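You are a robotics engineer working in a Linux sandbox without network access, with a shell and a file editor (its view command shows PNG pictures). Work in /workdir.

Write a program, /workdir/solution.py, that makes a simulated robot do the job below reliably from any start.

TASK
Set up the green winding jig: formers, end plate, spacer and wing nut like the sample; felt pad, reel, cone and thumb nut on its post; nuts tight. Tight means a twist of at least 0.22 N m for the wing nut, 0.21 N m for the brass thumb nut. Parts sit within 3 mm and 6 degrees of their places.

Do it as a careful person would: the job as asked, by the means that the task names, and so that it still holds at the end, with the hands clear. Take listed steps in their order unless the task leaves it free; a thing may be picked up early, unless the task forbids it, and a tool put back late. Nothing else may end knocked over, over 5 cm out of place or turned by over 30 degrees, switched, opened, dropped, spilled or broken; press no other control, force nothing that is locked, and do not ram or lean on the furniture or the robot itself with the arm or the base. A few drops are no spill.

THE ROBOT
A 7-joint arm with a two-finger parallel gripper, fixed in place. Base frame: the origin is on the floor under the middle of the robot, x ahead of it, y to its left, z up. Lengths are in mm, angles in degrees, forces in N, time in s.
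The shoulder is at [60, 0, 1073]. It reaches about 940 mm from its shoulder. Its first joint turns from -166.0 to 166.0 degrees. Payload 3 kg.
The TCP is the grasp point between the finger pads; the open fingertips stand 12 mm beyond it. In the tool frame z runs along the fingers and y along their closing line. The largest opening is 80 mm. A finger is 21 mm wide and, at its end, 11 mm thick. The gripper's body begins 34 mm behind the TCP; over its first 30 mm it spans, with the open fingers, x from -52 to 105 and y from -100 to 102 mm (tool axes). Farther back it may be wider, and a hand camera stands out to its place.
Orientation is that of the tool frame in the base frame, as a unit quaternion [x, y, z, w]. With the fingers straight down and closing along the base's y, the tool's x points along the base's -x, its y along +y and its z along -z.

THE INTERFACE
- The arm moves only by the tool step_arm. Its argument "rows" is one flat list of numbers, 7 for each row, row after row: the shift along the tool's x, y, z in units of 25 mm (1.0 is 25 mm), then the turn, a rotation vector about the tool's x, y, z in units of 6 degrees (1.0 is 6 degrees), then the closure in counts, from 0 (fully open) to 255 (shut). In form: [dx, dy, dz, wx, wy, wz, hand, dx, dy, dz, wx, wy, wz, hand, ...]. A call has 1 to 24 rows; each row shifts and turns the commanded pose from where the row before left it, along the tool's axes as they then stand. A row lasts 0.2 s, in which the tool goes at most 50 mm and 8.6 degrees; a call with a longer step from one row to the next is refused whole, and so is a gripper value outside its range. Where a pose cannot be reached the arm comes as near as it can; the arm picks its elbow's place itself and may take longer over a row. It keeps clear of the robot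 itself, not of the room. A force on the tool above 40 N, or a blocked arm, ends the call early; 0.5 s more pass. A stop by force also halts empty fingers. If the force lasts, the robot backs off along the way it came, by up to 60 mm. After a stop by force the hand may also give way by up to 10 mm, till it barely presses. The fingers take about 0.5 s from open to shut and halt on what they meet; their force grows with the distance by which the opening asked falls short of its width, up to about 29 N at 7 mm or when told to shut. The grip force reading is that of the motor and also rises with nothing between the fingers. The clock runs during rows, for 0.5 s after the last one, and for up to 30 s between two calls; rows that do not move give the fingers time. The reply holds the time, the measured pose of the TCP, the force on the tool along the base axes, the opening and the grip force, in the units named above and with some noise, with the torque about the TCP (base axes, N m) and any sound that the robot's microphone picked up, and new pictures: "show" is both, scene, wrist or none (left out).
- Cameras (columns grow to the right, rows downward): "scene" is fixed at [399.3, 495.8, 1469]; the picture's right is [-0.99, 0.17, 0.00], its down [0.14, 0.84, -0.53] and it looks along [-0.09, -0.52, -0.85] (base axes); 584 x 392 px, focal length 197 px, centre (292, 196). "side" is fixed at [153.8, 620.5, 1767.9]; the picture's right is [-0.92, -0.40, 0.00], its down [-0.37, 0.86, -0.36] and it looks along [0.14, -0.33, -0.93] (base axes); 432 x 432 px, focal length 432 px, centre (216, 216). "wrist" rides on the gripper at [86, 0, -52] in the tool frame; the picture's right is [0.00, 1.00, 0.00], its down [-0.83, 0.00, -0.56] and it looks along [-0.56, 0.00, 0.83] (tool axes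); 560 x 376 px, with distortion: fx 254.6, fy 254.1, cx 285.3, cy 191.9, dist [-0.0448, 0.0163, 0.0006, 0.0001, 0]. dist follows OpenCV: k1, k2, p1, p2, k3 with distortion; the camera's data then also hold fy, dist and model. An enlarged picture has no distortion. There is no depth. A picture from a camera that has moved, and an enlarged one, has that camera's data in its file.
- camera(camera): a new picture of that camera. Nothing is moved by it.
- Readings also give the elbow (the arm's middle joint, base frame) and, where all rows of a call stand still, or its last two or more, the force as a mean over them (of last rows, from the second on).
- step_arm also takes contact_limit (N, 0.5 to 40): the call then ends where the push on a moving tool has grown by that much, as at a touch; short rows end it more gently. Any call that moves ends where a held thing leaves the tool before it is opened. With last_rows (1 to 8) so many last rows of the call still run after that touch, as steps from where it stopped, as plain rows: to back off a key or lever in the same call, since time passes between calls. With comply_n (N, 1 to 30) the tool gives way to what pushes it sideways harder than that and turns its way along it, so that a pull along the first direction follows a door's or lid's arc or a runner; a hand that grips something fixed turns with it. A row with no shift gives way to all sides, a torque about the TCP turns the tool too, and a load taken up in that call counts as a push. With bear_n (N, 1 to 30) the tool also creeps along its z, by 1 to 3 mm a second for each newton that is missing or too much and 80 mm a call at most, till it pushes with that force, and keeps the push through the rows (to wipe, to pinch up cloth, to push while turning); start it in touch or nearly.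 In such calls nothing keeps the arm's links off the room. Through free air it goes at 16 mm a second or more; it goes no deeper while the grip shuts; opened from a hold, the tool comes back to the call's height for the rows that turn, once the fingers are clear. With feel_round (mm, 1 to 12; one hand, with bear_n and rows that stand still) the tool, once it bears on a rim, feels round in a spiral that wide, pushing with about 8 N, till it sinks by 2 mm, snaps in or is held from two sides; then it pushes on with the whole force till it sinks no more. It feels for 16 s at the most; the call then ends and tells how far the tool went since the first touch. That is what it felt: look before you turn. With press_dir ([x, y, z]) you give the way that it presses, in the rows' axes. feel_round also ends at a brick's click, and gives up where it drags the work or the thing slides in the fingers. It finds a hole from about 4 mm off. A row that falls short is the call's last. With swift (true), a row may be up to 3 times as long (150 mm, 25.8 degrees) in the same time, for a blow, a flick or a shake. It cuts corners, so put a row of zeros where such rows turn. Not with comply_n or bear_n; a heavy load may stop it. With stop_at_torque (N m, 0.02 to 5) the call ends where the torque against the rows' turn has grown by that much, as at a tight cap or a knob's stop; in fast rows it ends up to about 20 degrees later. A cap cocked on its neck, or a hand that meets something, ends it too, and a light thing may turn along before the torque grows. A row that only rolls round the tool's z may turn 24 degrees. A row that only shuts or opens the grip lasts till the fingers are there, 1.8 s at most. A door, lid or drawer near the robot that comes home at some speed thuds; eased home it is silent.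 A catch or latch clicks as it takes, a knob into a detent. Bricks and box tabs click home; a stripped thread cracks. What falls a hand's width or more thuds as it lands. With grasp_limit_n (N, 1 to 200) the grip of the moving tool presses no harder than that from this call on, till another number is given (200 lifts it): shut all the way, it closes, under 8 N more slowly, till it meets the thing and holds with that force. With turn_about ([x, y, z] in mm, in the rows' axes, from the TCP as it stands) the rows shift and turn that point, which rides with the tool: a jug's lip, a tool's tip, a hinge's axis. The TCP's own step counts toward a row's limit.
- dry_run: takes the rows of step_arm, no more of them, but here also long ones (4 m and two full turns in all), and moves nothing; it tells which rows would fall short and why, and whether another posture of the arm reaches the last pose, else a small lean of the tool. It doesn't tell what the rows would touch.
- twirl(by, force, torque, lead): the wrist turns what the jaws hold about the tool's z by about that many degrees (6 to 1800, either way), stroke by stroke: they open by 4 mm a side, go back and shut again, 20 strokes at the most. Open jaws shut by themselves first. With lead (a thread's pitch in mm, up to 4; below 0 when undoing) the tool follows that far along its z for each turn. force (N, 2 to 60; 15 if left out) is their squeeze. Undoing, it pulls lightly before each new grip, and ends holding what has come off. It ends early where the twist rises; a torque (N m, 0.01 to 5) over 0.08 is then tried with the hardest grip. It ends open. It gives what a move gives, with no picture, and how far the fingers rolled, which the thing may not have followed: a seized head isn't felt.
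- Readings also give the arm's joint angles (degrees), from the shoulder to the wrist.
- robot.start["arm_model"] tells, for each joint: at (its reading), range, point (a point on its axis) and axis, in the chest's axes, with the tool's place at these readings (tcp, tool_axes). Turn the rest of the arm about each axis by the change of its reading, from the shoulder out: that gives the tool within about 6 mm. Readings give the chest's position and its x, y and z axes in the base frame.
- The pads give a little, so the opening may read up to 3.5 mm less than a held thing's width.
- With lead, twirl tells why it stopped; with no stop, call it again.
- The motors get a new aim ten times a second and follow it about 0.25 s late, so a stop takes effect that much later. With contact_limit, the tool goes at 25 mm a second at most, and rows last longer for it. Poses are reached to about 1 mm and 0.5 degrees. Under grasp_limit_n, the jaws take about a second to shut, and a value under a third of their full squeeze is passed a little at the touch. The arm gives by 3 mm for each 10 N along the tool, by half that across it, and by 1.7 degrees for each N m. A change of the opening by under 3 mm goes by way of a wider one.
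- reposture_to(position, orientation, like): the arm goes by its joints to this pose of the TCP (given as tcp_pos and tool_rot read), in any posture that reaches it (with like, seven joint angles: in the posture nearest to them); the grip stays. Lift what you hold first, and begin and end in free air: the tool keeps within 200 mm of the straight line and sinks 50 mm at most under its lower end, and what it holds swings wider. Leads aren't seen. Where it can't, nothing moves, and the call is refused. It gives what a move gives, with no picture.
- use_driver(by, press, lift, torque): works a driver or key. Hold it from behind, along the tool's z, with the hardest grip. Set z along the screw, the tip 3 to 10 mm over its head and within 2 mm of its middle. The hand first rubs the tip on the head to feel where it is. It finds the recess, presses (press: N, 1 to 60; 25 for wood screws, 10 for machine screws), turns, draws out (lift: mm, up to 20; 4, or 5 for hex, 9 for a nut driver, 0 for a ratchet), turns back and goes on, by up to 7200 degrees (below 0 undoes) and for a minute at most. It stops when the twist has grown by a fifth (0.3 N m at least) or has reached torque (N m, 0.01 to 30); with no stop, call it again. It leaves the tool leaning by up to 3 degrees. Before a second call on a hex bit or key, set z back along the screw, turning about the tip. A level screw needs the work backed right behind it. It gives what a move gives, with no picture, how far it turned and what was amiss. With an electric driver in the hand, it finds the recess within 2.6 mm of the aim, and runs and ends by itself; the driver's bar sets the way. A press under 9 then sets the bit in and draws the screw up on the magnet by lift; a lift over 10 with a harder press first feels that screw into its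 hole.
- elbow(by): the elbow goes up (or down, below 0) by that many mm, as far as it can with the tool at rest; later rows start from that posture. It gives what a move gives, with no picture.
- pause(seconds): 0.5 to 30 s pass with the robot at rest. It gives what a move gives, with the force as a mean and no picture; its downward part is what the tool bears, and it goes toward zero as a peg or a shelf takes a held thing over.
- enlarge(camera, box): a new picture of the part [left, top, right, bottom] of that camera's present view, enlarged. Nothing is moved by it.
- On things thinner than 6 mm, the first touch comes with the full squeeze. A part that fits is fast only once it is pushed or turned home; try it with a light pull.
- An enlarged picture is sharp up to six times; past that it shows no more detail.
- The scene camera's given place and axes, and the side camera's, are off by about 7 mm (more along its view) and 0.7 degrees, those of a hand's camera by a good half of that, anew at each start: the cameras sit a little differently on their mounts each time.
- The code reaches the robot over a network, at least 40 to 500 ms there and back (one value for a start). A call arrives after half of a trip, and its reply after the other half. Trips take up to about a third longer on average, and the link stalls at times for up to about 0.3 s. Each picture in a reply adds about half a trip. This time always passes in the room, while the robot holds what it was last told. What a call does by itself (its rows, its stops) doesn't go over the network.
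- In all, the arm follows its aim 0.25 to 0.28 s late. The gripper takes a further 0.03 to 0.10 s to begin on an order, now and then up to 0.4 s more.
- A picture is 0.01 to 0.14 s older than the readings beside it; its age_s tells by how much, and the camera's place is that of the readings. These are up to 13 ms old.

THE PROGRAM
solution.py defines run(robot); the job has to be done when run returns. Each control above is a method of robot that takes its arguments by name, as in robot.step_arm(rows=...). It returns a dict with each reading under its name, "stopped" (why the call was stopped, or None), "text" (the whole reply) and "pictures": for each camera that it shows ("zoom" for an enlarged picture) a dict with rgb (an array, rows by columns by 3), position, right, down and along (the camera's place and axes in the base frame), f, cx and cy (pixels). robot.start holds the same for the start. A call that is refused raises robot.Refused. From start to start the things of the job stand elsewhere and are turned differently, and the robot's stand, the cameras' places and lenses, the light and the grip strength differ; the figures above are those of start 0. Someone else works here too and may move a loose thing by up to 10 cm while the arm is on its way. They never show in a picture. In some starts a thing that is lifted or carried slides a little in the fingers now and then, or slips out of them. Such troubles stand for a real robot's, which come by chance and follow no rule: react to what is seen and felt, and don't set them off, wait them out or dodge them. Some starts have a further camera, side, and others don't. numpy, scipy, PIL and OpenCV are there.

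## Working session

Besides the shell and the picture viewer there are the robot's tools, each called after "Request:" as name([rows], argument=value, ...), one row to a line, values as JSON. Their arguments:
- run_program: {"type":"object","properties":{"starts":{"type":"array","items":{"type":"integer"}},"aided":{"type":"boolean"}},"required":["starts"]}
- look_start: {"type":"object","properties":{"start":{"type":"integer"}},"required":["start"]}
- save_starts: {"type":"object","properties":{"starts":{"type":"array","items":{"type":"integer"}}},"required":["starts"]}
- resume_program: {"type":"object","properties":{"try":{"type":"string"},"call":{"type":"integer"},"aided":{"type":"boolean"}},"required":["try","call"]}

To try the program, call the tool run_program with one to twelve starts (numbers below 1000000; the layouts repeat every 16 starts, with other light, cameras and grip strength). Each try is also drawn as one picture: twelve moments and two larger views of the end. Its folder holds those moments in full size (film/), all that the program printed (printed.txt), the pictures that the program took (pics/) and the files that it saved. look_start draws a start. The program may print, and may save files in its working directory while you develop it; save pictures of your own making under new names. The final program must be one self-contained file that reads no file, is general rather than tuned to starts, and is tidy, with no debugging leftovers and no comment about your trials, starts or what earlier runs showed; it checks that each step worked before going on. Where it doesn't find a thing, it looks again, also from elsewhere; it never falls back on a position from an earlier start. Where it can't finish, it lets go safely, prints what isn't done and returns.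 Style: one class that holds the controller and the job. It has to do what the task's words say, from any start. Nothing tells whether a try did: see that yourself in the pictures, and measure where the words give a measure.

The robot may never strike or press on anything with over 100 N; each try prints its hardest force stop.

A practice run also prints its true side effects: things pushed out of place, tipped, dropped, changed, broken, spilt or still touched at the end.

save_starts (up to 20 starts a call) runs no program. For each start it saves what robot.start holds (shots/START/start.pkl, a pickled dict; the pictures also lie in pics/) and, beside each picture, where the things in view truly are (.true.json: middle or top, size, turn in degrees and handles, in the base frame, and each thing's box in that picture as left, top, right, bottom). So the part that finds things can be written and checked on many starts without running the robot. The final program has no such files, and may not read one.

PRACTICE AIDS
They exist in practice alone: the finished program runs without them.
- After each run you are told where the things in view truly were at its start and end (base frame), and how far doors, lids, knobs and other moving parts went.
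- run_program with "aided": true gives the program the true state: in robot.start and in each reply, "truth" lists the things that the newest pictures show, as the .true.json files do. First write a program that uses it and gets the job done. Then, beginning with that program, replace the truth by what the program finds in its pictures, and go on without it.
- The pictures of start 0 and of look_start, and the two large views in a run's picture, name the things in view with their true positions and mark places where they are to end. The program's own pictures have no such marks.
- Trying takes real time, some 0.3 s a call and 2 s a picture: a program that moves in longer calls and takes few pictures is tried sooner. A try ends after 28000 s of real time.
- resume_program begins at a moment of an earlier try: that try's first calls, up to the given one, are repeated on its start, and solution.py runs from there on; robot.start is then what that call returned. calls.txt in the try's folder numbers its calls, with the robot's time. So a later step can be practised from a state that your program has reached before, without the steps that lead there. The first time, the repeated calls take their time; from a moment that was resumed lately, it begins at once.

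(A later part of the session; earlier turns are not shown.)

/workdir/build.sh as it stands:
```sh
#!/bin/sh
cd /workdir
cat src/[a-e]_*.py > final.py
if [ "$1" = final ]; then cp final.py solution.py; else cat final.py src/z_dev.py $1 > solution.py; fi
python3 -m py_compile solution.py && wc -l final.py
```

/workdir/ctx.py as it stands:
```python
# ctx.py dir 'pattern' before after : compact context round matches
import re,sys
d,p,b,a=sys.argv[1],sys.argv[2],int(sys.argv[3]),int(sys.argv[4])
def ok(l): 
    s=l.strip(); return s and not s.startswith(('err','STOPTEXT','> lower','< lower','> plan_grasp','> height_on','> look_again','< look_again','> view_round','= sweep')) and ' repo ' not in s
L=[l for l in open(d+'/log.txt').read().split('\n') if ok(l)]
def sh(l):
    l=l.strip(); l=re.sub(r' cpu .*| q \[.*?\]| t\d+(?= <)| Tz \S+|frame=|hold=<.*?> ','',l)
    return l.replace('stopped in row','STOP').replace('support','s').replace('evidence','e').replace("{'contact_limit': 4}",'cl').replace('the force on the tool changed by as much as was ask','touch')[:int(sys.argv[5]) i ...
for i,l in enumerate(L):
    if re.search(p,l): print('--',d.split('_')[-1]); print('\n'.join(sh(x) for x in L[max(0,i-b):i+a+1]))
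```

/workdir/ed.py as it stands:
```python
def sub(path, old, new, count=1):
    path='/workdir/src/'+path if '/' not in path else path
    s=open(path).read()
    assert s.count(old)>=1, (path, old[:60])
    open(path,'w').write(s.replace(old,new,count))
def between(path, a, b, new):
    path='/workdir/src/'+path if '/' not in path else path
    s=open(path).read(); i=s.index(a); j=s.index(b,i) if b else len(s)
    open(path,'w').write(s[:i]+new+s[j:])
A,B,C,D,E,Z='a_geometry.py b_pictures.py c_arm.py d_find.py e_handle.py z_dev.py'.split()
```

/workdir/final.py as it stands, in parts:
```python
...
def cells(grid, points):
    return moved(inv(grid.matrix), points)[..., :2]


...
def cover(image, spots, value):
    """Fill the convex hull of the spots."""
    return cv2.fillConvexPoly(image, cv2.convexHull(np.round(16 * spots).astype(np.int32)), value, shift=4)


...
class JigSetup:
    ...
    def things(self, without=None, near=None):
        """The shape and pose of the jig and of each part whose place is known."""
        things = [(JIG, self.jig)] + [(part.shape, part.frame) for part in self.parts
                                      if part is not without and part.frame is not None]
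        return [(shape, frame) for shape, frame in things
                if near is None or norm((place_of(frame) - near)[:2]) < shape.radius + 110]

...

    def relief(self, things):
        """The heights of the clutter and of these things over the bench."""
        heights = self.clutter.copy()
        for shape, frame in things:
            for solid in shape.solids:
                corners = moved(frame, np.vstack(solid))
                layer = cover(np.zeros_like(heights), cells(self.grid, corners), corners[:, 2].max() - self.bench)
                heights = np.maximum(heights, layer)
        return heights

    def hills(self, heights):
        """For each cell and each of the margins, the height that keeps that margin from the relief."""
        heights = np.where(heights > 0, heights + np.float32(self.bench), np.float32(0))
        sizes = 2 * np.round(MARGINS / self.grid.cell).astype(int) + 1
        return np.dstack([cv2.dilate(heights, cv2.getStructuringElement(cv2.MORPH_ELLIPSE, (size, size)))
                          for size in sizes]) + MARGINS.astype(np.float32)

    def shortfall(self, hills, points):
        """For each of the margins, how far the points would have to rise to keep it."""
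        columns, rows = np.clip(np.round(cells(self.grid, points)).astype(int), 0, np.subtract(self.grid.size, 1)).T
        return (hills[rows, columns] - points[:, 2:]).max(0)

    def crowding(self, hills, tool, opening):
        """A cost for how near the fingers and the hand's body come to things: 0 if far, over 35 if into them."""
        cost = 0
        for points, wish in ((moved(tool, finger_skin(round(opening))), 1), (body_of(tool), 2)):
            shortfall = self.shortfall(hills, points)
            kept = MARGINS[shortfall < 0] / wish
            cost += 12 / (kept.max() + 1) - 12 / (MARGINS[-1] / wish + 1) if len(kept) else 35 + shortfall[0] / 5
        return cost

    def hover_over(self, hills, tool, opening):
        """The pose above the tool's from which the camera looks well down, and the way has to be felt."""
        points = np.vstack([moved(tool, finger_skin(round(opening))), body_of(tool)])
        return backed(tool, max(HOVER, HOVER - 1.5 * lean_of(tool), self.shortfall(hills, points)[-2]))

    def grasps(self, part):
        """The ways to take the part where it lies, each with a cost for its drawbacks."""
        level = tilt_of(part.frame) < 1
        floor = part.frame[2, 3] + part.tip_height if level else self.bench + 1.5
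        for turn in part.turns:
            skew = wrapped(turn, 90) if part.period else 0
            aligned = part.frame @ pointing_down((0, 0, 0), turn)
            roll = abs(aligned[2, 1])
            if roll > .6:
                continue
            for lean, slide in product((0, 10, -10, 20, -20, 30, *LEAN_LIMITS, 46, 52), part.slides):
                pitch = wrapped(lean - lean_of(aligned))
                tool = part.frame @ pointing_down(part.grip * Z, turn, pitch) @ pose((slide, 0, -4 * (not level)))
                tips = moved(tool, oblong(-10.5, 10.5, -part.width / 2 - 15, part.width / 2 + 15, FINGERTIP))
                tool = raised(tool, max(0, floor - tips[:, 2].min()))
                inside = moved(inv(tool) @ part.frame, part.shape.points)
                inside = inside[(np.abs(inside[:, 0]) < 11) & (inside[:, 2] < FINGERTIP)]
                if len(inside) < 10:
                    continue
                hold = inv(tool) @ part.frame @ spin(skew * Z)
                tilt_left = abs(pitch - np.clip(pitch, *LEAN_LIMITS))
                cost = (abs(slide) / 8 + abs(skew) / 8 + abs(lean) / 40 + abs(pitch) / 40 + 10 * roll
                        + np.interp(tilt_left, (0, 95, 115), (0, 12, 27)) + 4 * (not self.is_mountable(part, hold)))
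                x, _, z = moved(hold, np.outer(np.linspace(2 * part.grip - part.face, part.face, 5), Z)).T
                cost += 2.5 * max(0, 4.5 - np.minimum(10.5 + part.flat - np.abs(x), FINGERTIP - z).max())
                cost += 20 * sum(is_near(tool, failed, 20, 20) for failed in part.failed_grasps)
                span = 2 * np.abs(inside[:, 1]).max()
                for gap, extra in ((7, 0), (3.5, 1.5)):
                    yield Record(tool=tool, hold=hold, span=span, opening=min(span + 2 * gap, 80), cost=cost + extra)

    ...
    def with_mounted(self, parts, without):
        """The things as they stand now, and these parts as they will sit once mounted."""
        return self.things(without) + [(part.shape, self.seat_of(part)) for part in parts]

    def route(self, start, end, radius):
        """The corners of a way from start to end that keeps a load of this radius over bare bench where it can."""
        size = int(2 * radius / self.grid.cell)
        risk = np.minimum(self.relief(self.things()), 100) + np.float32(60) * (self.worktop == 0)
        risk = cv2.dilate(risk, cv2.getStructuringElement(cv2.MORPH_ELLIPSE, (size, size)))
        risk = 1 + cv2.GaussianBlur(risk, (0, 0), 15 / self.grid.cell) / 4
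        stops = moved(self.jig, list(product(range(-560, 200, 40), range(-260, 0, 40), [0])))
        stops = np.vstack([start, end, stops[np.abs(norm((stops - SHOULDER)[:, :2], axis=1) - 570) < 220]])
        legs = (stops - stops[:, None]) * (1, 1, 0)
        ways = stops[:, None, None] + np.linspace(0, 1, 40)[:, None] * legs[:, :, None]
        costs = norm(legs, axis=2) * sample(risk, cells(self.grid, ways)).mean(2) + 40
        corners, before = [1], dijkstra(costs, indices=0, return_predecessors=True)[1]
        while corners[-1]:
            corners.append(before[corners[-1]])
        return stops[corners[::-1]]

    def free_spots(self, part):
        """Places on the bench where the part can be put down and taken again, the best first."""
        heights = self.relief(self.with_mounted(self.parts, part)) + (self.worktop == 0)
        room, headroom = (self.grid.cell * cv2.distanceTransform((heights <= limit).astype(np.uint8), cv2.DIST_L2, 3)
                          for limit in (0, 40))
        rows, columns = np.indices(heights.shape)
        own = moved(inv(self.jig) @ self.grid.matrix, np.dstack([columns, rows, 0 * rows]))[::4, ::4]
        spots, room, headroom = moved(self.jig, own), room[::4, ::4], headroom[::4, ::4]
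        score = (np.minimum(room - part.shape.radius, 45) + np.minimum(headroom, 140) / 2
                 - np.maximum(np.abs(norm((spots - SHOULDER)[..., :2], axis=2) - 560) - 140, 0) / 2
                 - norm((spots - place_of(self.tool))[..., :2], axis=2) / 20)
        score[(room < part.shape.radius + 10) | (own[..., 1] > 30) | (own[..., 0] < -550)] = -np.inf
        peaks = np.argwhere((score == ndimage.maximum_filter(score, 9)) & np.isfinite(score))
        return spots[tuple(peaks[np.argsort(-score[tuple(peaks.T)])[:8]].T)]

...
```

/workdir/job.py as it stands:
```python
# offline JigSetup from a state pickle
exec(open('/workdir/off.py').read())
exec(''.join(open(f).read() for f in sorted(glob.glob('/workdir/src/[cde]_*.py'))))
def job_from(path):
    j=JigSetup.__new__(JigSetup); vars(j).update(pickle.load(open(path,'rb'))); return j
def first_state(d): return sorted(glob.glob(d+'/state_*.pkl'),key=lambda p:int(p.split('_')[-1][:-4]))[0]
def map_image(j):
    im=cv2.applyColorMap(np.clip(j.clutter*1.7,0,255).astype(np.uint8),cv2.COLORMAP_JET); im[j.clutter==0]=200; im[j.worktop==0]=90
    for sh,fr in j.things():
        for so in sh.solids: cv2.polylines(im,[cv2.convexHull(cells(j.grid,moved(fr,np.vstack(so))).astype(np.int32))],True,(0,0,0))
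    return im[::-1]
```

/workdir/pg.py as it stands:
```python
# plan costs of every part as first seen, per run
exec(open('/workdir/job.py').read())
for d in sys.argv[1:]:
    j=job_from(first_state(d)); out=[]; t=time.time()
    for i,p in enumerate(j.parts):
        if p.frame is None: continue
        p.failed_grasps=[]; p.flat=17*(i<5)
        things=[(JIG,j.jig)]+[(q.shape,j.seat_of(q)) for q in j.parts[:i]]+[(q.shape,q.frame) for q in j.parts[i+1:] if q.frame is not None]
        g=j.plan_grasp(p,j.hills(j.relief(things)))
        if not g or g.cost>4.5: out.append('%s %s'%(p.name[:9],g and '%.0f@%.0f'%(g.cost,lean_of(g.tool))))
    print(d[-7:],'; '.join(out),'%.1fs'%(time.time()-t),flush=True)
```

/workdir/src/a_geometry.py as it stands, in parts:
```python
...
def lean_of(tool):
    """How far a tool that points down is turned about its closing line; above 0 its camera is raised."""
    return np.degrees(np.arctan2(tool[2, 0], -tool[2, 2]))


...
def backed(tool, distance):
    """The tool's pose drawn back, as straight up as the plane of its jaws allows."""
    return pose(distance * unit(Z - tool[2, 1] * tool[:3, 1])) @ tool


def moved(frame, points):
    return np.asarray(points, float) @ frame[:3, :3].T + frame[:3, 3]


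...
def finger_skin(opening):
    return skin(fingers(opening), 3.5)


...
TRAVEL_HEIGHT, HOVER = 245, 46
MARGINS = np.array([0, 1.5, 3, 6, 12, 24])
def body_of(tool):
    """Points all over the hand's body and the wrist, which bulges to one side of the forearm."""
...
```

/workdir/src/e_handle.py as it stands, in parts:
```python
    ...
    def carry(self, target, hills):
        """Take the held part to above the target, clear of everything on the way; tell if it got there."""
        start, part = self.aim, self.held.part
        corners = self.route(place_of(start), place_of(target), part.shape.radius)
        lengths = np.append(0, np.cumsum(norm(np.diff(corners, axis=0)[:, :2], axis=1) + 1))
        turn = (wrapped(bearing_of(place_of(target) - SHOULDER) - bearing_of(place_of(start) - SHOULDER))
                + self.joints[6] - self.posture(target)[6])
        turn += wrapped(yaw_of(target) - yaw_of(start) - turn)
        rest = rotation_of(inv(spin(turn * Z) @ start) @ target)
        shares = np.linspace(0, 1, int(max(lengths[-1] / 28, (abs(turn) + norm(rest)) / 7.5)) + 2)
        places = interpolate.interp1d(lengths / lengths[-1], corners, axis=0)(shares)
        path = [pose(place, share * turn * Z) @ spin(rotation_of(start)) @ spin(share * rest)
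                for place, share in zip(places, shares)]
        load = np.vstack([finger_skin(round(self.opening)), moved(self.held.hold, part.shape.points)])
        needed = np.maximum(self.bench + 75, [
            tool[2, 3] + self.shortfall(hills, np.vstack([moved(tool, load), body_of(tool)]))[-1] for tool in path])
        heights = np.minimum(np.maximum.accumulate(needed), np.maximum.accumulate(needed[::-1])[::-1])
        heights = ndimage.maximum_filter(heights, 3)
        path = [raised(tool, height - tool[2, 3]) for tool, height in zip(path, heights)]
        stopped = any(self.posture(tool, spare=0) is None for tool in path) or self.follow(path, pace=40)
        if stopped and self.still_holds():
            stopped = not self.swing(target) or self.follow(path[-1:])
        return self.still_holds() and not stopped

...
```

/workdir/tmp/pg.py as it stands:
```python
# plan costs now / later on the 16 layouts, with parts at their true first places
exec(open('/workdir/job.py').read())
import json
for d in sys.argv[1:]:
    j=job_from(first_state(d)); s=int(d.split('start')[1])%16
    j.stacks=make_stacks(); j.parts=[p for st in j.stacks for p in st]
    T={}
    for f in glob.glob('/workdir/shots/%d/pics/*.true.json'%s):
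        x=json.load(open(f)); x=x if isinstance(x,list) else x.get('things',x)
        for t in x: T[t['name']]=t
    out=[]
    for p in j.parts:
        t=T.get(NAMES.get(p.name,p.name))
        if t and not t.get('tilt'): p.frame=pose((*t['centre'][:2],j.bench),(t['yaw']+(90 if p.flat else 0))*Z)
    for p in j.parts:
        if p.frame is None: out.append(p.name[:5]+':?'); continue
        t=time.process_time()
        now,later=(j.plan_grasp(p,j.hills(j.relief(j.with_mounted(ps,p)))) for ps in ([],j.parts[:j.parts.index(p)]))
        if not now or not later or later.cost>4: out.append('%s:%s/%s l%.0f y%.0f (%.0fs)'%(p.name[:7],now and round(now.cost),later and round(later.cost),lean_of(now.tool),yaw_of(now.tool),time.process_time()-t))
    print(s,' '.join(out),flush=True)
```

```bash
cd /workdir && awk '/> install end plate/,/< install/' runs/040_start118/log.txt | grep -v '= fit \[view[0-9]* view' > tmp/d/log.txt; python3 ctx.py tmp/d '> install' 0 130 170 | grep -v -E 'has_colour|view_from|route|yaw_for|< view_round'
```

```text
-- tmp/d
> install end plate
< height_on_pin None
> pick_up end plate
< plan_grasp {tool=<506.8 374.1 773.9 y-153.3 t0.0> span=46.00 opening=60.00 cost=0.00}
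#163 step 3  <269.5 495.7 1006.9 y-135.0 t0.2> F [-0.1, -0.3, 0.2] w 45.0 0.1
#165 step 1  <507.9 374.1 1005.9 y-153.3 t0.1> F [-0.8, 0.3, 0.1] w 59.7 0.0
#166 step 5  <506.0 372.5 819.3 y-153.3 t0.2> F [-0.4, -0.4, -0.8] w 59.7 0.1
= fit [view55] {<506.7 374.2 760.4 y-154.4 t0.0> s=0.80 e=139.21}
#168 step 1  <506.7 373.5 819.6 y-154.3 t0.1> F [0.8, -0.5, -0.6] w 59.7 0.1
#169 step 10 cl <507.6 374.2 774.4 y-154.3 t0.1> F [0.0, 0.8, 0.4] w 59.7 0.1
#170 step 1  <507.5 374.1 774.2 y-154.3 t0.1> F [0.3, -0.4, 0.3] w 44.6 37.5
< pick_up True
> put_on_pin
> carry <267.8 496.2 928.9 y-135.0 t0.0> array
#171 step 14  <410.7 446.4 892.6 y-146.0 t0.5> F [-0.3, 0.6, -0.7] w 0.0 29.6 STOP 9: the held thing left the tool; the commanded pose is
#172 step 4  <410.6 445.1 1003.5 y-146.2 t0.5> F [-0.1, -0.7, -0.5] w 0.0 29.5
< carry False
< put_on_pin False
> find end plate
> examine_stacks end plate [[felt pad reel cone thumb nut]]
> examine end plate [352.7, 411.4, 764.4] 34
= fit [view56] {<384.5 371.5 795.3 y-138.4 t69.7> s=0.10 e=-92.79}
= fit [view57] {<384.5 371.5 795.3 y-138.4 t69.7> s=0.34 e=-2.04}
= fit [view58] {<384.5 371.5 795.3 y-138.4 t69.7> s=0.66 e=98.72}
< examine False
> examine end plate [352.7, 411.4, 772.4] 60
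= fit [view59] {<292.9 463.1 760.4 y44.8 t0.0> s=0.00 e=0.00}
= fit [view60] {<292.9 463.1 760.4 y44.8 t0.0> s=0.00 e=0.00}
= fit [view61] {<292.9 463.1 760.4 y44.8 t0.0> s=0.00 e=0.00}
< examine False
> examine end plate [352.7, 411.4, 820.4] 34
= fit [view62] {<318.1 436.9 881.0 y-155.1 t50.8> s=0.19 e=-57.60}
= fit [view63] {<318.1 436.9 881.0 y-155.1 t50.8> s=0.54 e=52.19}
= fit [view64] {<318.1 436.9 881.0 y-155.1 t50.8> s=0.38 e=9.65}
< examine False
< examine_stacks None
#191 step 1  <366.0 336.7 1055.0 y-80.5 t14.9> F [0.1, 0.1, -0.8] w 80.1 0.0
> search [end plate] [view65 view66 view67 view68] {matrix=<230.7 266.4 760.4 y0.0 t0.0> size=[240 240] cell=1.50}
< search None
< find True
< height_on_pin None
> pick_up end plate
< plan_grasp {tool=<487.4 387.2 773.9 y27.2 t0.0> span=46.00 opening=60.00 cost=0.00}
#201 step 1  <487.9 387.6 1005.5 y27.2 t0.1> F [-0.1, 0.0, 0.6] w 60.0 0.0
#202 step 5  <488.6 388.9 819.6 y27.2 t0.1> F [-1.2, 0.0, 0.1] w 60.0 0.0
= fit [view69] {<487.6 387.1 760.4 y27.1 t0.0> s=0.86 e=158.04}
#204 step 1  <488.4 388.8 819.5 y27.2 t0.1> F [0.8, -0.9, 0.2] w 60.0 0.1
#205 step 10 cl <487.4 386.5 773.3 y27.2 t0.1> F [0.3, -0.6, -0.8] w 60.0 0.2
#206 step 1  <487.4 386.4 773.2 y27.2 t0.1> F [0.2, 0.4, -0.6] w 44.7 37.9
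< pick_up True
> put_on_pin
> carry <267.8 496.2 928.9 y45.0 t0.0> array
#207 step 14  <340.1 483.7 950.0 y39.9 t0.3> F [-3.4, 2.1, 1.1] w 0.0 27.6 STOP 13: the held thing left the tool; the commanded pose is
#208 step 3  <341.1 483.8 1005.2 y39.6 t0.4> F [-1.4, 0.0, 0.7] w 0.0 27.0
< carry False
< put_on_pin False
> find end plate
> examine_stacks end plate []
< examine_stacks None
#209 step 1  <341.2 483.9 1005.3 y39.6 t0.4> F [0.0, 0.1, 0.5] w 80.2 0.0
> search [end plate] [view70 view71 view72 view73] {matrix=<160.1 303.7 760.4 y0.0 t0.0> size=[240 240] cell=1.50}
< search None
< find True
< height_on_pin None
> pick_up end plate
< plan_grasp {tool=<425.7 541.3 773.9 y-145.8 t0.0> span=59.93 opening=73.93 cost=6.78}
#219 step 1  <425.4 541.0 1005.8 y-145.7 t0.3> F [0.4, -0.3, -0.5] w 74.1 0.0
#220 step 5  <426.4 540.8 819.1 y-145.8 t0.0> F [0.8, -0.9, 1.0] w 74.1 0.1
= fit [view74] {<437.2 549.5 760.4 y10.7 t0.0> s=0.78 e=120.50}
#222 step 1  <425.9 540.6 818.9 y-145.2 t0.0> F [0.3, -0.7, -0.4] w 74.1 0.1
#223 step 10 cl <425.4 541.8 773.2 y-145.2 t0.0> F [-0.1, 0.0, 0.7] w 74.1 0.0
#224 step 1  <425.1 541.8 773.1 y-145.3 t0.0> F [-1.1, 0.3, -0.2] w 46.3 37.9
< pick_up True
> put_on_pin
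> carry <257.9 486.3 928.9 y-135.0 t0.0> array
#225 step 10  <256.9 487.0 948.2 y-135.0 t0.3> F [-0.4, 1.1, -0.7] w 46.3 37.3
< carry True
> measure_hold
= fit [view75] {<-22.1 4.9 -13.5 y180.0 t0.0> s=0.32 e=-6.75}
= fit [view75] {<-10.9 0.1 -11.9 y180.0 t0.0> s=0.23 e=-26.85}
= fit [view75] {<-24.3 2.7 -11.2 y-179.9 t45.8> s=0.25 e=-20.61}
= fit [view75] {<-28.4 2.7 -7.4 y-179.7 t49.3> s=0.22 e=-25.99}
= fit [view75] {<-23.0 4.7 -13.9 y178.8 t1.6> s=0.40 e=11.55}
= fit [view75] {<-20.5 -0.0 -17.1 y179.4 t5.5> s=0.34 e=-1.81}
< measure_hold False
< put_on_pin False
> set_down
> landing array array
> free_spots end plate
< free_spots array
< landing <494.5 341.8 774.4 y-135.0 t0.0>
> carry <494.5 341.8 774.4 y-135.0 t0.0> array
#227 step 15  <493.6 338.7 835.0 y-135.0 t0.2> F [-1.3, 0.2, -0.7] w 46.3 37.5
< carry True
#228 step 1  <495.4 339.7 819.7 y-135.0 t0.3> F [-0.2, 0.0, 0.2] w 46.3 37.8
#229 step 10 cl <493.7 341.3 774.0 y-135.0 t0.3> F [0.7, 0.4, 0.1] w 46.3 37.5
#230 step 1  <493.7 341.3 774.0 y-135.0 t0.3> F [-0.4, -1.4, -0.1] w 60.3 0.1
> examine end plate [503.6, 351.2, 760.4]
#231 step 6  <494.7 342.0 1005.6 y-135.0 t0.3> F [-0.7, -0.2, -1.2] w 60.3 0.2
= fit [view76] {<510.1 353.8 759.6 y34.4 t1.0> s=0.79 e=162.71}
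= fit [view77] {<510.1 353.8 759.6 y34.4 t1.0> s=0.72 e=141.98}
= fit [view78] {<510.1 353.8 759.6 y34.4 t1.0> s=0.75 e=135.85}
< examine True
< set_down None
< height_on_pin None
> pick_up end plate
```

```bash
cd /workdir && cat > tmp/e2.py <<'EOF'
from ed import *
between(D,"    def relief(self, things):","    def grasps(self, part):",'''    def relief(self, things):
        """Heights over the bench in two layers: of these things, and of the clutter, which may be overrated."""
        heights = np.zeros_like(self.clutter)
        for shape, frame in things:
            for solid in shape.solids:
                corners = moved(frame, np.vstack(solid))
                top = cover(np.zeros_like(heights), cells(self.grid, corners), corners[:, 2].max() - self.bench)
                heights = np.maximum(heights, top)
        return np.dstack([heights, self.clutter])

    def hills(self, heights):
        """For each cell, layer and margin, the height that keeps that margin from the relief."""
        heights = np.where(heights > 0, heights + np.float32(self.bench), np.float32(0))
        sizes = 2 * np.round(MARGINS / self.grid.cell).astype(int) + 1
        return np.stack([cv2.dilate(heights, cv2.getStructuringElement(cv2.MORPH_ELLIPSE, (size, size)))
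                         for size in sizes], axis=-1) + MARGINS.astype(np.float32)

    def shortfall(self, hills, points):
        """For each layer and margin, how far the points would have to rise to keep that margin."""
        columns, rows = np.clip(np.round(cells(self.grid, points)).astype(int), 0, np.subtract(self.grid.size, 1)).T
        return (hills[rows, columns] - points[:, 2:, None]).max(0)

    def crowding(self, hills, tool, opening):
        """A cost for how near the fingers and the hand's body come to things: 0 if far, over 35 if into them."""
        cost = 0
        for points, wish in ((moved(tool, finger_skin(round(opening))), 1), (body_of(tool), 2)):
            for shortfall in self.shortfall(hills, points):
                nearness = 12 / (MARGINS / wish + 1)
                cost += nearness[shortfall < 0].min() - nearness[-1] if shortfall[0] < 0 else 35 + shortfall[0] / 5
        return cost

    def hover_over(self, hills, tool, opening):
        """The pose above the tool's from which the camera looks well down, and the way has to be felt."""
        points = np.vstack([moved(tool, finger_skin(round(opening))), body_of(tool)])
        return backed(tool, max(HOVER, HOVER - 1.5 * lean_of(tool), *self.shortfall(hills, points)[:, -2]))

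''')
sub(D,"np.minimum(self.relief(self.things()), 100)","np.minimum(self.relief(self.things()).max(2), 100)")
sub(D,"self.relief(self.with_mounted(self.parts, part)) + (self.worktop == 0)","self.relief(self.with_mounted(self.parts, part)).max(2) + (self.worktop == 0)")
sub(E,"""        needed = np.maximum(self.bench + 75, [
            tool[2, 3] + self.shortfall(hills, np.vstack([moved(tool, load), body_of(tool)]))[-1] for tool in path])
""","""        needed = np.maximum(self.bench + 75, [
            tool[2, 3] + self.shortfall(hills, np.vstack([moved(tool, load), body_of(tool)])).max() for tool in path])
""")
EOF
PYTHONPATH=. python3 tmp/e2.py && ./build.sh && python3 pg.py runs/040_start11[2-5] runs/040_start12*
```

```text
1422 final.py
tart112 reel 5@0 4.7s
tart113 small for 5@-10; thumb nut 7@0 6.9s
tart114 end plate 69@40; felt pad 13@-33; reel 5@-20; thumb nut 57@10 29.3s
tart115 wing nut 7@-10; reel 5@-20; cone 8@-33; thumb nut 8@30 11.3s
tart122 spacer 8@0; reel 5@-20 9.1s
tart123 wing nut 6@-10; thumb nut 6@0 4.8s
tart125 thumb nut 7@40 5.5s
```

Request:
run_program(starts=[116,117,119,120,121,124,126,127])

```text
start 116: the program ran to its end; ended at 920 s after 471 calls; force stops 0; side effects: none; picture: runs/041_start116/film.png
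truly, at the start (base frame, mm): largest former middle [301.0, 535.0, 767.0], turned 57.0 degrees; large former middle [200.0, 454.0, 767.0], turned -116.0 degrees; small former middle [366.0, 240.0, 767.0], turned -55.0 degrees; smallest former middle [287.0, 330.0, 767.0], turned -54.0 degrees; end plate middle [394.0, 429.0, 765.0], turned -46.0 degrees; aluminium spacer middle [122.0, 390.0, 768.0], turned 160.0 degrees; red felt pad middle [486.0, 261.0, 764.0], turned 5.0 degrees; copper reel middle [455.0, 152.0, 782.0], turned 114.0 degrees; black cone middle [43.0, 686.0, 768.0], turned 64.0 degrees; wing nut middle [215.0, 609.0, 768.0], turned 125.0 degrees; brass thumb nut middle [149.0, 479.0, 775.0], turned -114.0 degrees
truly, at the end (base frame, mm): largest former middle [20.0, 603.0, 819.0], turned 134.0 degrees; large former middle [20.0, 603.0, 834.0], turned -45.0 degrees; small former middle [20.0, 603.0, 849.0], turned -45.0 degrees; smallest former middle [20.0, 602.0, 864.0], turned -45.0 degrees; end plate middle [20.0, 602.0, 877.0], turned -46.0 degrees; aluminium spacer middle [20.0, 602.0, 890.0], turned 175.0 degrees; red felt pad middle [105.0, 518.0, 784.0], turned 74.0 degrees; copper reel middle [105.0, 518.0, 810.0], turned 174.0 degrees; black cone middle [105.0, 517.0, 834.0], turned -164.0 degrees; wing nut middle [20.0, 602.0, 906.0], turned 155.0 degrees; brass thumb nut middle [105.0, 518.0, 849.0], turned -133.0 degrees; cone holder middle [-57.0, 679.0, 768.0], turned 45.0 degrees; plastic tub middle [361.0, 700.0, 803.0], turned 135.0 degrees; parts tray middle [177.0, 813.0, 772.0], turned 135.0 degrees; sample former set middle [-88.0, 781.0, 823.0], turned -45.0 degrees
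The jig is set up and both nuts are tight.

start 117: the program ran to its end; ended at 820 s after 454 calls; force stops 0; side effects: none; picture: runs/041_start117/film.png
truly, at the start (base frame, mm): largest former middle [580.0, 119.0, 767.0], turned -44.0 degrees; large former middle [381.0, 220.0, 767.0], turned -84.0 degrees; small former middle [628.0, -7.0, 767.0], turned -16.0 degrees; smallest former middle [487.0, 154.0, 767.0], turned -51.0 degrees; end plate middle [548.0, 325.0, 765.0], turned 67.0 degrees; aluminium spacer middle [390.0, 440.0, 768.0], turned -66.0 degrees; red felt pad middle [745.0, 35.0, 764.0], turned -80.0 degrees; copper reel middle [620.0, 237.0, 782.0], turned -132.0 degrees; black cone middle [330.0, 491.0, 768.0], turned -37.0 degrees; wing nut middle [381.0, 528.0, 768.0], turned 49.0 degrees; brass thumb nut middle [460.0, 366.0, 767.0], turned 74.0 degrees; cone holder middle [191.0, 502.0, 768.0], turned 45.0 degrees; sample former set middle [159.0, 605.0, 823.0], turned -45.0 degrees
truly, at the end (base frame, mm): largest former middle [267.0, 426.0, 819.0], turned -45.0 degrees; large former middle [267.0, 426.0, 834.0], turned -46.0 degrees; small former middle [267.0, 426.0, 849.0], turned 135.0 degrees; smallest former middle [268.0, 426.0, 864.0], turned -45.0 degrees; end plate middle [268.0, 426.0, 876.0], turned 135.0 degrees; aluminium spacer middle [267.0, 426.0, 889.0], turned -52.0 degrees; red felt pad middle [352.0, 341.0, 784.0], turned -31.0 degrees; copper reel middle [353.0, 341.0, 810.0], turned 29.0 degrees; black cone middle [353.0, 341.0, 834.0], turned 162.0 degrees; wing nut middle [267.0, 426.0, 906.0], turned 77.0 degrees; brass thumb nut middle [352.0, 341.0, 849.0], turned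 68.0 degrees; cone holder middle [191.0, 502.0, 768.0], turned 45.0 degrees; plastic tub middle [608.0, 523.0, 803.0], turned 135.0 degrees; parts tray middle [424.0, 636.0, 772.0], turned 135.0 degrees; sample former set middle [159.0, 605.0, 823.0], turned -45.0 degrees
The jig is set up and both nuts are tight.

start 119: the program ran to its end; ended at 809 s after 497 calls; force stops 0; side effects: none; picture: runs/041_start119/film.png
truly, at the start (base frame, mm): largest former middle [181.0, -638.0, 767.0], turned -128.0 degrees; large former middle [367.0, -425.0, 767.0], turned -96.0 degrees; small former middle [98.0, -708.0, 767.0], turned 70.0 degrees; smallest former middle [237.0, -538.0, 767.0], turned 132.0 degrees; end plate middle [553.0, -447.0, 765.0], turned 57.0 degrees; aluminium spacer middle [288.0, -613.0, 768.0], turned 13.0 degrees; red felt pad middle [392.0, -631.0, 764.0], turned -63.0 degrees; copper reel middle [202.0, -770.0, 782.0], turned -140.0 degrees; black cone middle [447.0, -526.0, 768.0], turned 74.0 degrees; wing nut middle [337.0, -678.0, 768.0], turned -3.0 degrees; brass thumb nut middle [571.0, -363.0, 767.0], turned 144.0 degrees
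truly, at the end (base frame, mm): largest former middle [532.0, -303.0, 819.0], turned -135.0 degrees; large former middle [532.0, -303.0, 834.0], turned -135.0 degrees; small former middle [532.0, -303.0, 849.0], turned 45.0 degrees; smallest former middle [531.0, -303.0, 864.0], turned -135.0 degrees; end plate middle [532.0, -303.0, 877.0], turned 45.0 degrees; aluminium spacer middle [532.0, -302.0, 889.0], turned 47.0 degrees; red felt pad middle [447.0, -387.0, 784.0], turned -13.0 degrees; copper reel middle [447.0, -388.0, 810.0], turned -88.0 degrees; black cone middle [447.0, -388.0, 834.0], turned 85.0 degrees; wing nut middle [532.0, -303.0, 906.0], turned -165.0 degrees; brass thumb nut middle [447.0, -387.0, 849.0], turned -168.0 degrees; cone holder middle [608.0, -226.0, 768.0], turned -45.0 degrees; plastic tub middle [629.0, -643.0, 803.0], turned 45.0 degrees; parts tray middle [742.0, -460.0, 772.0], turned 45.0 degrees; sample former set middle [711.0, -194.0, 823.0], turned -135.0 degrees
The jig is set up and both nuts are tight.

start 120: the program ran to its end; ended at 916 s after 530 calls; force stops 0; side effects: none; picture: runs/041_start120/film.png
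truly, at the start (base frame, mm): largest former middle [647.0, 184.0, 767.0], turned -48.0 degrees; large former middle [506.0, 325.0, 767.0], turned -58.0 degrees; small former middle [733.0, 39.0, 767.0], turned 46.0 degrees; smallest former middle [581.0, 256.0, 767.0], turned -45.0 degrees; end plate middle [631.0, 388.0, 765.0], turned 41.0 degrees; aluminium spacer middle [694.0, 118.0, 768.0], turned 163.0 degrees; red felt pad middle [690.0, 299.0, 764.0], turned -39.0 degrees; copper reel middle [784.0, 171.0, 782.0], turned 19.0 degrees; black cone middle [495.0, 532.0, 768.0], turned -54.0 degrees; wing nut middle [538.0, 189.0, 768.0], turned -79.0 degrees; brass thumb nut middle [540.0, 489.0, 767.0], turned 35.0 degrees; cone holder middle [262.0, 573.0, 768.0], turned 45.0 degrees; sample former set middle [230.0, 675.0, 823.0], turned -45.0 degrees
truly, at the end (base frame, mm): largest former middle [338.0, 496.0, 819.0], turned -45.0 degrees; large former middle [338.0, 497.0, 834.0], turned -45.0 degrees; small former middle [338.0, 497.0, 849.0], turned 135.0 degrees; smallest former middle [338.0, 497.0, 864.0], turned -45.0 degrees; end plate middle [338.0, 496.0, 877.0], turned 135.0 degrees; aluminium spacer middle [338.0, 496.0, 889.0], turned -149.0 degrees; red felt pad middle [423.0, 412.0, 784.0], turned 79.0 degrees; copper reel middle [423.0, 411.0, 810.0], turned 93.0 degrees; black cone middle [423.0, 411.0, 834.0], turned -72.0 degrees; wing nut middle [338.0, 496.0, 906.0], turned 98.0 degrees; brass thumb nut middle [423.0, 412.0, 849.0], turned -93.0 degrees; cone holder middle [262.0, 573.0, 768.0], turned 45.0 degrees; plastic tub middle [679.0, 594.0, 803.0], turned 135.0 degrees; parts tray middle [495.0, 707.0, 772.0],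 turned 135.0 degrees; sample former set middle [230.0, 675.0, 823.0], turned -45.0 degrees
The jig is set up and both nuts are tight.

start 121: the program ran to its end; ended at 914 s after 514 calls; force stops 0; side effects: none; picture: runs/041_start121/film.png
truly, at the start (base frame, mm): largest former middle [745.0, 142.0, 767.0], turned -45.0 degrees; large former middle [567.0, 245.0, 767.0], turned -123.0 degrees; small former middle [828.0, 40.0, 767.0], turned -5.0 degrees; smallest former middle [694.0, 289.0, 767.0], turned -59.0 degrees; end plate middle [587.0, 499.0, 765.0], turned -137.0 degrees; aluminium spacer middle [519.0, 541.0, 768.0], turned -152.0 degrees; red felt pad middle [837.0, 286.0, 764.0], turned 97.0 degrees; copper reel middle [629.0, 373.0, 782.0], turned 145.0 degrees; black cone middle [469.0, 594.0, 768.0], turned 177.0 degrees; wing nut middle [874.0, 145.0, 768.0], turned 172.0 degrees; brass thumb nut middle [415.0, 396.0, 770.0], turned -114.0 degrees
truly, at the end (base frame, mm): largest former middle [444.0, 461.0, 819.0], turned -45.0 degrees; large former middle [444.0, 461.0, 834.0], turned -46.0 degrees; small former middle [444.0, 461.0, 849.0], turned -45.0 degrees; smallest former middle [444.0, 461.0, 864.0], turned -45.0 degrees; end plate middle [444.0, 461.0, 876.0], turned 134.0 degrees; aluminium spacer middle [444.0, 461.0, 889.0], turned -151.0 degrees; red felt pad middle [529.0, 376.0, 784.0], turned -125.0 degrees; copper reel middle [529.0, 376.0, 810.0], turned 144.0 degrees; black cone middle [529.0, 376.0, 834.0], turned -66.0 degrees; wing nut middle [444.0, 461.0, 906.0], turned -103.0 degrees; brass thumb nut middle [529.0, 376.0, 849.0], turned 5.0 degrees; cone holder middle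 [368.0, 537.0, 768.0], turned 45.0 degrees; plastic tub middle [785.0, 559.0, 803.0], turned 135.0 degrees; parts tray middle [601.0, 672.0, 772.0], turned 135.0 degrees; sample former set middle [336.0, 640.0, 823.0], turned -45.0 degrees
The jig is set up and both nuts are tight.

start 124: the program ran to its end; ended at 476 s after 252 calls; force stops 0; side effects: none; picture: runs/041_start124/film.png
truly, at the start (base frame, mm): largest former middle [427.0, 576.0, 767.0], turned -4.0 degrees; large former middle [316.0, 739.0, 767.0], turned -48.0 degrees; small former middle [532.0, 658.0, 767.0], turned -3.0 degrees; smallest former middle [306.0, 577.0, 767.0], turned -6.0 degrees; end plate middle [199.0, 743.0, 765.0], turned 175.0 degrees; aluminium spacer middle [185.0, 662.0, 768.0], turned -155.0 degrees; red felt pad middle [445.0, 691.0, 764.0], turned 118.0 degrees; copper reel middle [602.0, 535.0, 782.0], turned 12.0 degrees; black cone middle [141.0, 515.0, 768.0], turned 124.0 degrees; wing nut middle [523.0, 532.0, 768.0], turned 132.0 degrees; brass thumb nut middle [80.0, 692.0, 767.0], turned 51.0 degrees; cone holder middle [-120.0, 590.0, 768.0], turned 90.0 degrees; sample former set middle [-215.0, 640.0, 823.0], turned 0.0 degrees
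truly, at the end (base frame, mm): largest former middle [-12.0, 590.0, 820.0], turned 0.0 degrees; large former middle [-12.0, 590.0, 835.0], turned 0.0 degrees; small former middle [607.0, 724.0, 767.0], turned 1.0 degrees; smallest former middle [306.0, 577.0, 767.0], turned -6.0 degrees; end plate middle [199.0, 743.0, 765.0], turned 175.0 degrees; aluminium spacer middle [185.0, 662.0, 768.0], turned -155.0 degrees; red felt pad middle [109.0, 590.0, 784.0], turned 108.0 degrees; copper reel middle [109.0, 589.0, 810.0], turned 32.0 degrees; black cone middle [108.0, 590.0, 834.0], turned 137.0 degrees; wing nut middle [523.0, 532.0, 768.0], turned 132.0 degrees; brass thumb nut middle [108.0, 590.0, 849.0], turned 27.0 degrees; cone holder middle [-120.0, 590.0, 768.0], turned 90.0 degrees; plastic tub middle [160.0, 900.0, 803.0], turned 180.0 degrees; parts tray middle [-50.0, 850.0, 772.0], turned 180.0 degrees; sample former set middle [-215.0, 640.0, 823.0], turned 0.0 degrees
Not done: mounting the small former; mounting the smallest former; mounting the end plate; mounting the spacer; mounting the wing nut; tightening the wing nut

start 126: the program ran to its end; ended at 981 s after 536 calls; force stops 0; side effects: none; picture: runs/041_start126/film.png
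truly, at the start (base frame, mm): largest former middle [239.0, -636.0, 767.0], turned -134.0 degrees; large former middle [418.0, -482.0, 767.0], turned 103.0 degrees; small former middle [154.0, -716.0, 767.0], turned -89.0 degrees; smallest former middle [355.0, -575.0, 767.0], turned -132.0 degrees; end plate middle [626.0, -440.0, 765.0], turned 68.0 degrees; aluminium spacer middle [268.0, -553.0, 768.0], turned -53.0 degrees; red felt pad middle [530.0, -518.0, 764.0], turned 5.0 degrees; copper reel middle [300.0, -762.0, 782.0], turned -134.0 degrees; black cone middle [469.0, -327.0, 768.0], turned -38.0 degrees; wing nut middle [459.0, -596.0, 768.0], turned 88.0 degrees; brass thumb nut middle [650.0, -437.0, 777.0], turned -128.0 degrees
truly, at the end (base frame, mm): largest former middle [567.0, -338.0, 819.0], turned -135.0 degrees; large former middle [567.0, -338.0, 834.0], turned 44.0 degrees; small former middle [567.0, -338.0, 849.0], turned 45.0 degrees; smallest former middle [567.0, -338.0, 864.0], turned -135.0 degrees; end plate middle [567.0, -338.0, 877.0], turned 46.0 degrees; aluminium spacer middle [567.0, -339.0, 889.0], turned -16.0 degrees; red felt pad middle [483.0, -423.0, 784.0], turned 73.0 degrees; copper reel middle [482.0, -423.0, 810.0], turned 4.0 degrees; black cone middle [482.0, -423.0, 834.0], turned 55.0 degrees; wing nut middle [567.0, -338.0, 906.0], turned -161.0 degrees; brass thumb nut middle [482.0, -423.0, 849.0], turned -35.0 degrees; cone holder middle [643.0, -262.0, 768.0], turned -45.0 degrees; plastic tub middle [665.0, -679.0, 803.0], turned 45.0 degrees; parts tray middle [778.0, -495.0, 772.0], turned 45.0 degrees; sample former set middle [746.0, -230.0, 823.0], turned -135.0 degrees
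The jig is set up and both nuts are tight.

start 127: the program ran to its end; ended at 803 s after 480 calls; force stops 0; side effects: none; picture: runs/041_start127/film.png
truly, at the start (base frame, mm): largest former middle [620.0, -293.0, 767.0], turned -96.0 degrees; large former middle [569.0, -76.0, 767.0], turned -17.0 degrees; small former middle [782.0, -142.0, 767.0], turned -133.0 degrees; smallest former middle [632.0, -198.0, 767.0], turned -91.0 degrees; end plate middle [787.0, -25.0, 765.0], turned -61.0 degrees; aluminium spacer middle [726.0, 152.0, 768.0], turned 101.0 degrees; red felt pad middle [588.0, -430.0, 764.0], turned 3.0 degrees; copper reel middle [727.0, -360.0, 782.0], turned -91.0 degrees; black cone middle [588.0, 151.0, 780.0], turned 6.0 degrees; wing nut middle [725.0, -461.0, 768.0], turned -159.0 degrees; brass thumb nut middle [681.0, 230.0, 772.0], turned 126.0 degrees
truly, at the end (base frame, mm): largest former middle [640.0, 162.0, 819.0], turned -90.0 degrees; large former middle [640.0, 162.0, 834.0], turned 90.0 degrees; small former middle [640.0, 162.0, 849.0], turned -90.0 degrees; smallest former middle [640.0, 162.0, 864.0], turned -90.0 degrees; end plate middle [640.0, 162.0, 876.0], turned -90.0 degrees; aluminium spacer middle [639.0, 162.0, 889.0], turned 113.0 degrees; red felt pad middle [640.0, 43.0, 784.0], turned 53.0 degrees; copper reel middle [640.0, 42.0, 810.0], turned -30.0 degrees; black cone middle [640.0, 42.0, 834.0], turned -112.0 degrees; wing nut middle [640.0, 162.0, 906.0], turned -134.0 degrees; brass thumb nut middle [640.0, 42.0, 849.0], turned -176.0 degrees; cone holder middle [640.0, 270.0, 768.0], turned 0.0 degrees; plastic tub middle [950.0, -10.0, 803.0], turned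 90.0 degrees; parts tray middle [900.0, 200.0, 772.0], turned 90.0 degrees; sample former set middle [690.0, 365.0, 823.0], turned -90.0 degrees
The jig is set up and both nuts are tight.
```

```bash
cd /workdir; python3 sm.py runs/041_start* | cut -c1-700
```

```text
start116 survey X x |clear p(thumbnut) x set_down p(cone) x set_down |largeforme p f |largeforme p f |smallforme p |smallforme p |endplate p |space p |wingnut p run_down |feltpad p DROP put_on_pin-FAIL X X X find p |reel p |cone p f |thumbnut p f run_down ||T wingnut |wingnut |wingnut ||T thumbnut |thumbnut |thumbnut END real 1170 cpu 83
start117 survey x |clear p(wingnut) x set_down p(cone) x set_down |largeforme p f |largeforme p f |smallforme p DROP put_on_pin-FAIL find p |smallforme p |endplate p |space p f |wingnut p f run_down |feltpad p |reel p |cone p |thumbnut p f run_down ||T wingnut |wingnut |wingnut ||T thumbnut |thumbnut |thumbnut END real 1110 cpu 71
start119 survey |clear p(thumbnut) x set_down |largeforme p |largeforme p |smallforme p |smallforme p |endplate PICKFAIL find p f |space p |wingnut p x set_down p put_on_pin-FAIL x set_down p put_on_pin-FAIL x set_down p put_on_pin-FAIL x set_down p f run_down |feltpad p f |reel p |cone p |thumbnut p run_down ||T wingnut |wingnut |wingnut ||T thumbnut |thumbnut |thumbnut END real 1032 cpu 76
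start120 survey |clear |largeforme p f |largeforme p |smallforme p f |smallforme p |endplate p DROP put_on_pin-FAIL find p DROP put_on_pin-FAIL find p |space p DROP put_on_pin-FAIL x find p f |wingnut p X X x find p run_down |feltpad p DROP put_on_pin-FAIL X X X find p f |reel p |cone p |thumbnut p run_down ||T wingnut |wingnut |wingnut ||T thumbnut |thumbnut |thumbnut END real 1196 cpu 140
start121 survey x |clear p(thumbnut) x set_down p(cone) x set_down p(endplate) x set_down |largeforme p f |largeforme p |smallforme p f |smallforme p f |endplate p |space p |wingnut p x set_down p run_down |feltpad p DROP set_down find p x set_down p f |reel p |cone p |thumbnut p run_down ||T wingnut |wingnut |wingnut ||T thumbnut |thumbnut |thumbnut END real 1172 cpu 98
start124 REFUSED REFUSED survey x x |clear |largeforme p |largeforme p |smallforme PICKFAIL find PICKFAIL PICKFAIL PICKFAIL PICKFAIL PICKFAIL PICKFAIL PICKFAIL PICKFAIL PICKFAIL PICKFAIL PICKFAIL PICKFAIL PICKFAIL |feltpad p f |reel p |cone p f |thumbnut p run_down ||T thumbnut |thumbnut |thumbnut END real 911 cpu 293
start126 survey x x |clear p(thumbnut) x set_down |largeforme p |largeforme p |smallforme p f |smallforme p f |endplate p f |space p |wingnut p DROP put_on_pin-FAIL find p x set_down PICKFAIL x find p f run_down |feltpad p f |reel p x set_down p DROP put_on_pin-FAIL find p |cone p x set_down p f |thumbnut p run_down ||T wingnut |wingnut |wingnut ||T thumbnut |thumbnut |thumbnut END real 1259 cpu 106
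start127 survey x x x |clear p(cone) x set_down p(thumbnut) x set_down p(space) x set_down |largeforme p |largeforme p f |smallforme p |smallforme p |endplate p |space p |wingnut p x set_down p run_down |feltpad p f |reel p |cone p f |thumbnut p run_down ||T wingnut |wingnut |wingnut ||T thumbnut |thumbnut |thumbnut END real 1097 cpu 73
```

```bash
cd /workdir && awk '/> install small former/,/< install/' runs/041_start124/log.txt | grep -v '= fit \[view[0-9]* view' > tmp/d/log.txt; python3 ctx.py tmp/d '> install' 0 26 170 | grep -v -E 'has_colour|view_from|route|yaw_for|< view_round'; grep REFUSED runs/041_start124/log.txt | cut -c1-300;  awk '/> install wing nut/,/< install/' runs/041_start119/log.txt | grep -v '= fit \[view[0-9]* view' > tmp/d/log.txt; python3 ctx.py tmp/d '> measure_hold' 0 12 170 | grep -E 'fit|measure|put_on|<.*F '; grep -E '< plan_grasp|< landing|examine wing' tmp/d/log.txt | cut -c1-200
```

```text
-- tmp/d
> install small former
< height_on_pin None
> pick_up small former
< plan_grasp {tool=<533.1 658.1 777.3 y-92.8 t10.0> span=40.00 opening=54.00 cost=4.50}
#89 step 3  <-12.1 573.8 1003.5 y-90.3 t0.3> F [0.0, -0.1, -0.9] w 60.8 0.0
#91 step 1  <533.1 657.8 1004.6 y-92.8 t9.8> F [0.0, 1.0, -0.4] w 54.0 0.2
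#92 step 4  <534.4 658.9 839.6 y-92.8 t9.9> F [0.5, 0.3, 1.4] w 54.0 0.0
= fit [view34] {<532.6 657.9 759.6 y-93.0 t0.0> s=0.76 e=232.56}
= fit [view34] {<532.4 652.9 774.6 y-92.0 t0.0> s=0.34 e=-2.78}
#94 step 1  <532.7 658.1 838.6 y-92.8 t9.8> F [-1.0, 0.3, -0.5] w 54.0 0.1
#95 step 13 cl <532.8 657.5 777.4 y-92.8 t9.8> F [-0.2, -0.4, -0.4] w 54.0 0.1
#96 step 1  <532.8 657.6 777.6 y-92.8 t9.8> F [-1.0, 0.1, -0.4] w 0.1 27.8
#97 step 1  <532.8 657.6 777.6 y-92.8 t9.8> F [-0.5, 0.6, 0.4] w 53.8 0.0
< pick_up False
> find small former
> examine_stacks small former []
< examine_stacks None
#98 step 1  <532.8 657.6 777.6 y-92.8 t9.8> F [0.5, -0.7, -0.2] w 79.6 0.0
#99 step 6  <532.4 657.4 1003.7 y-92.8 t9.8> F [-0.2, 0.4, 0.6] w 79.6 0.1
> search [small former] [view35 view36] {matrix=<352.6 477.9 759.6 y0.0 t0.0> size=[240 240] cell=1.50}
< search None
< find True
< height_on_pin None
> pick_up small former
           # reposture_to REFUSED it found no way there; nothing moved
           # reposture_to REFUSED it found no way there; nothing moved
> measure_hold
= fit [view57] {<-14.8 -2.9 -21.3 y0.0 t0.0> s=0.60 e=36.72}
= fit [view57] {<1.6 0.3 -12.0 y0.0 t0.0> s=0.53 e=29.25}
= fit [view57] {<-8.6 2.1 -15.1 y-1.2 t42.0> s=0.50 e=29.46}
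= fit [view57] {<-9.2 2.4 -15.6 y-1.0 t34.9> s=0.60 e=40.14}
= fit [view57] {<-6.0 2.1 -14.2 y-0.8 t35.5> s=0.61 e=41.14}
= fit [view57] {<-4.8 0.7 -15.7 y0.9 t1.1> s=0.62 e=43.67}
< measure_hold True
< put_on_pin False
> measure_hold
= fit [view62] {<-3.1 0.3 -14.0 y-0.0 t0.0> s=0.86 e=85.12}
= fit [view62] {<-3.2 0.3 -14.1 y-0.0 t0.0> s=0.86 e=84.80}
= fit [view62] {<-2.9 0.3 -13.9 y-0.2 t0.3> s=0.86 e=83.68}
= fit [view62] {<-7.0 0.5 -16.2 y0.3 t6.1> s=0.78 e=71.39}
= fit [view62] {<-10.7 0.4 -18.0 y-0.1 t19.4> s=0.62 e=48.20}
= fit [view62] {<-2.8 0.3 -13.8 y-0.2 t0.3> s=0.87 e=85.03}
< measure_hold True
< put_on_pin False
> measure_hold
= fit [view67] {<-3.1 0.3 -14.4 y0.0 t0.0> s=0.87 e=85.45}
= fit [view67] {<-3.1 0.3 -14.4 y-0.0 t0.0> s=0.88 e=85.31}
= fit [view67] {<-2.8 0.3 -14.3 y-0.1 t0.2> s=0.86 e=81.97}
= fit [view67] {<-6.2 0.5 -16.2 y0.3 t5.2> s=0.79 e=71.85}
= fit [view67] {<-5.2 0.2 -12.8 y0.8 t50.6> s=0.60 e=45.52}
= fit [view67] {<-2.7 0.2 -14.2 y-0.3 t0.3> s=0.86 e=83.58}
< measure_hold True
< put_on_pin False
> measure_hold
= fit [view72] {<-2.9 0.0 -14.4 y0.0 t0.0> s=0.86 e=83.75}
= fit [view72] {<-2.8 0.0 -14.4 y-0.0 t0.0> s=0.86 e=83.81}
= fit [view72] {<-2.6 0.0 -14.3 y-0.1 t0.2> s=0.86 e=83.53}
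= fit [view72] {<-3.1 0.0 -14.1 y0.3 t22.8> s=0.54 e=33.39}
= fit [view72] {<-6.0 0.2 -16.1 y0.3 t4.9> s=0.79 e=73.47}
= fit [view72] {<-2.5 0.0 -14.2 y-0.0 t0.2> s=0.87 e=84.74}
< measure_hold True
#270 step 2  <533.2 -303.7 929.0 y-52.8 t0.2> F [0.0, 1.3, -0.6] w 15.5 37.0
#271 step 2 cl <532.7 -304.1 921.4 y-52.3 t0.3> F [-0.1, 0.7, 0.2] w 15.5 36.8 STOP 2: touche
#272 step 1 cl <532.9 -304.0 921.4 y-52.8 t0.3> F [0.3, 0.2, 1.0] w 15.5 36.6 STOP 1: touche
#273 step 4 {'bear_n': 6, 'feel_round': 2} <532.4 -303.3 918.9 y-52.5 t0.1> F [1.0, -0.4, 0.5] w 15.5 36.7 STOP 4: it sank and bears again, or is held from two sides;
         < plan_grasp {tool=<337.1 -676.9 773.3 y86.5 t0.0> hold=<0.0 0.0 13.5 y-90.0 t0.0> span=36.80 opening=50.80 cost=4.44} cpu 0.1 real 388
         < landing <298.2 -627.7 773.8 y46.6 t0.0> cpu 0.1 real 400
         > examine wing nut [297.8, -628.0, 759.8] 
         < plan_grasp {tool=<296.5 -627.8 773.3 y136.4 t0.0> hold=<0.0 0.0 13.5 y0.0 t0.0> span=15.80 opening=29.80 cost=0.00} cpu 0.1 real 435
         < landing <322.2 -497.7 781.7 y-52.7 t0.0> cpu 0.1 real 461
         > examine wing nut [311.0, -487.3, 759.8] 
         < plan_grasp {tool=<321.3 -495.5 773.3 y117.3 t0.0> hold=<0.0 -0.0 13.5 y0.0 t0.0> span=15.80 opening=29.80 cost=0.00} cpu 0.1 real 482
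         < landing <312.4 -490.3 774.3 y-53.2 t0.0> cpu 0.1 real 502
         > examine wing nut [310.7, -488.1, 759.8] 
         < plan_grasp {tool=<311.4 -489.2 773.3 y125.9 t0.0> hold=<0.0 0.0 13.5 y-0.0 t0.0> span=15.80 opening=29.80 cost=0.00} cpu 0.1 real 525
         < landing <312.5 -490.3 774.8 y-53.1 t0.0> cpu 0.1 real 542
         > examine wing nut [311.2, -487.4, 759.8] 
         < plan_grasp {tool=<311.8 -488.7 773.3 y125.4 t0.0> hold=<0.0 0.0 13.5 y0.0 t0.0> span=15.80 opening=29.80 cost=0.00} cpu 0.1 real 565
```

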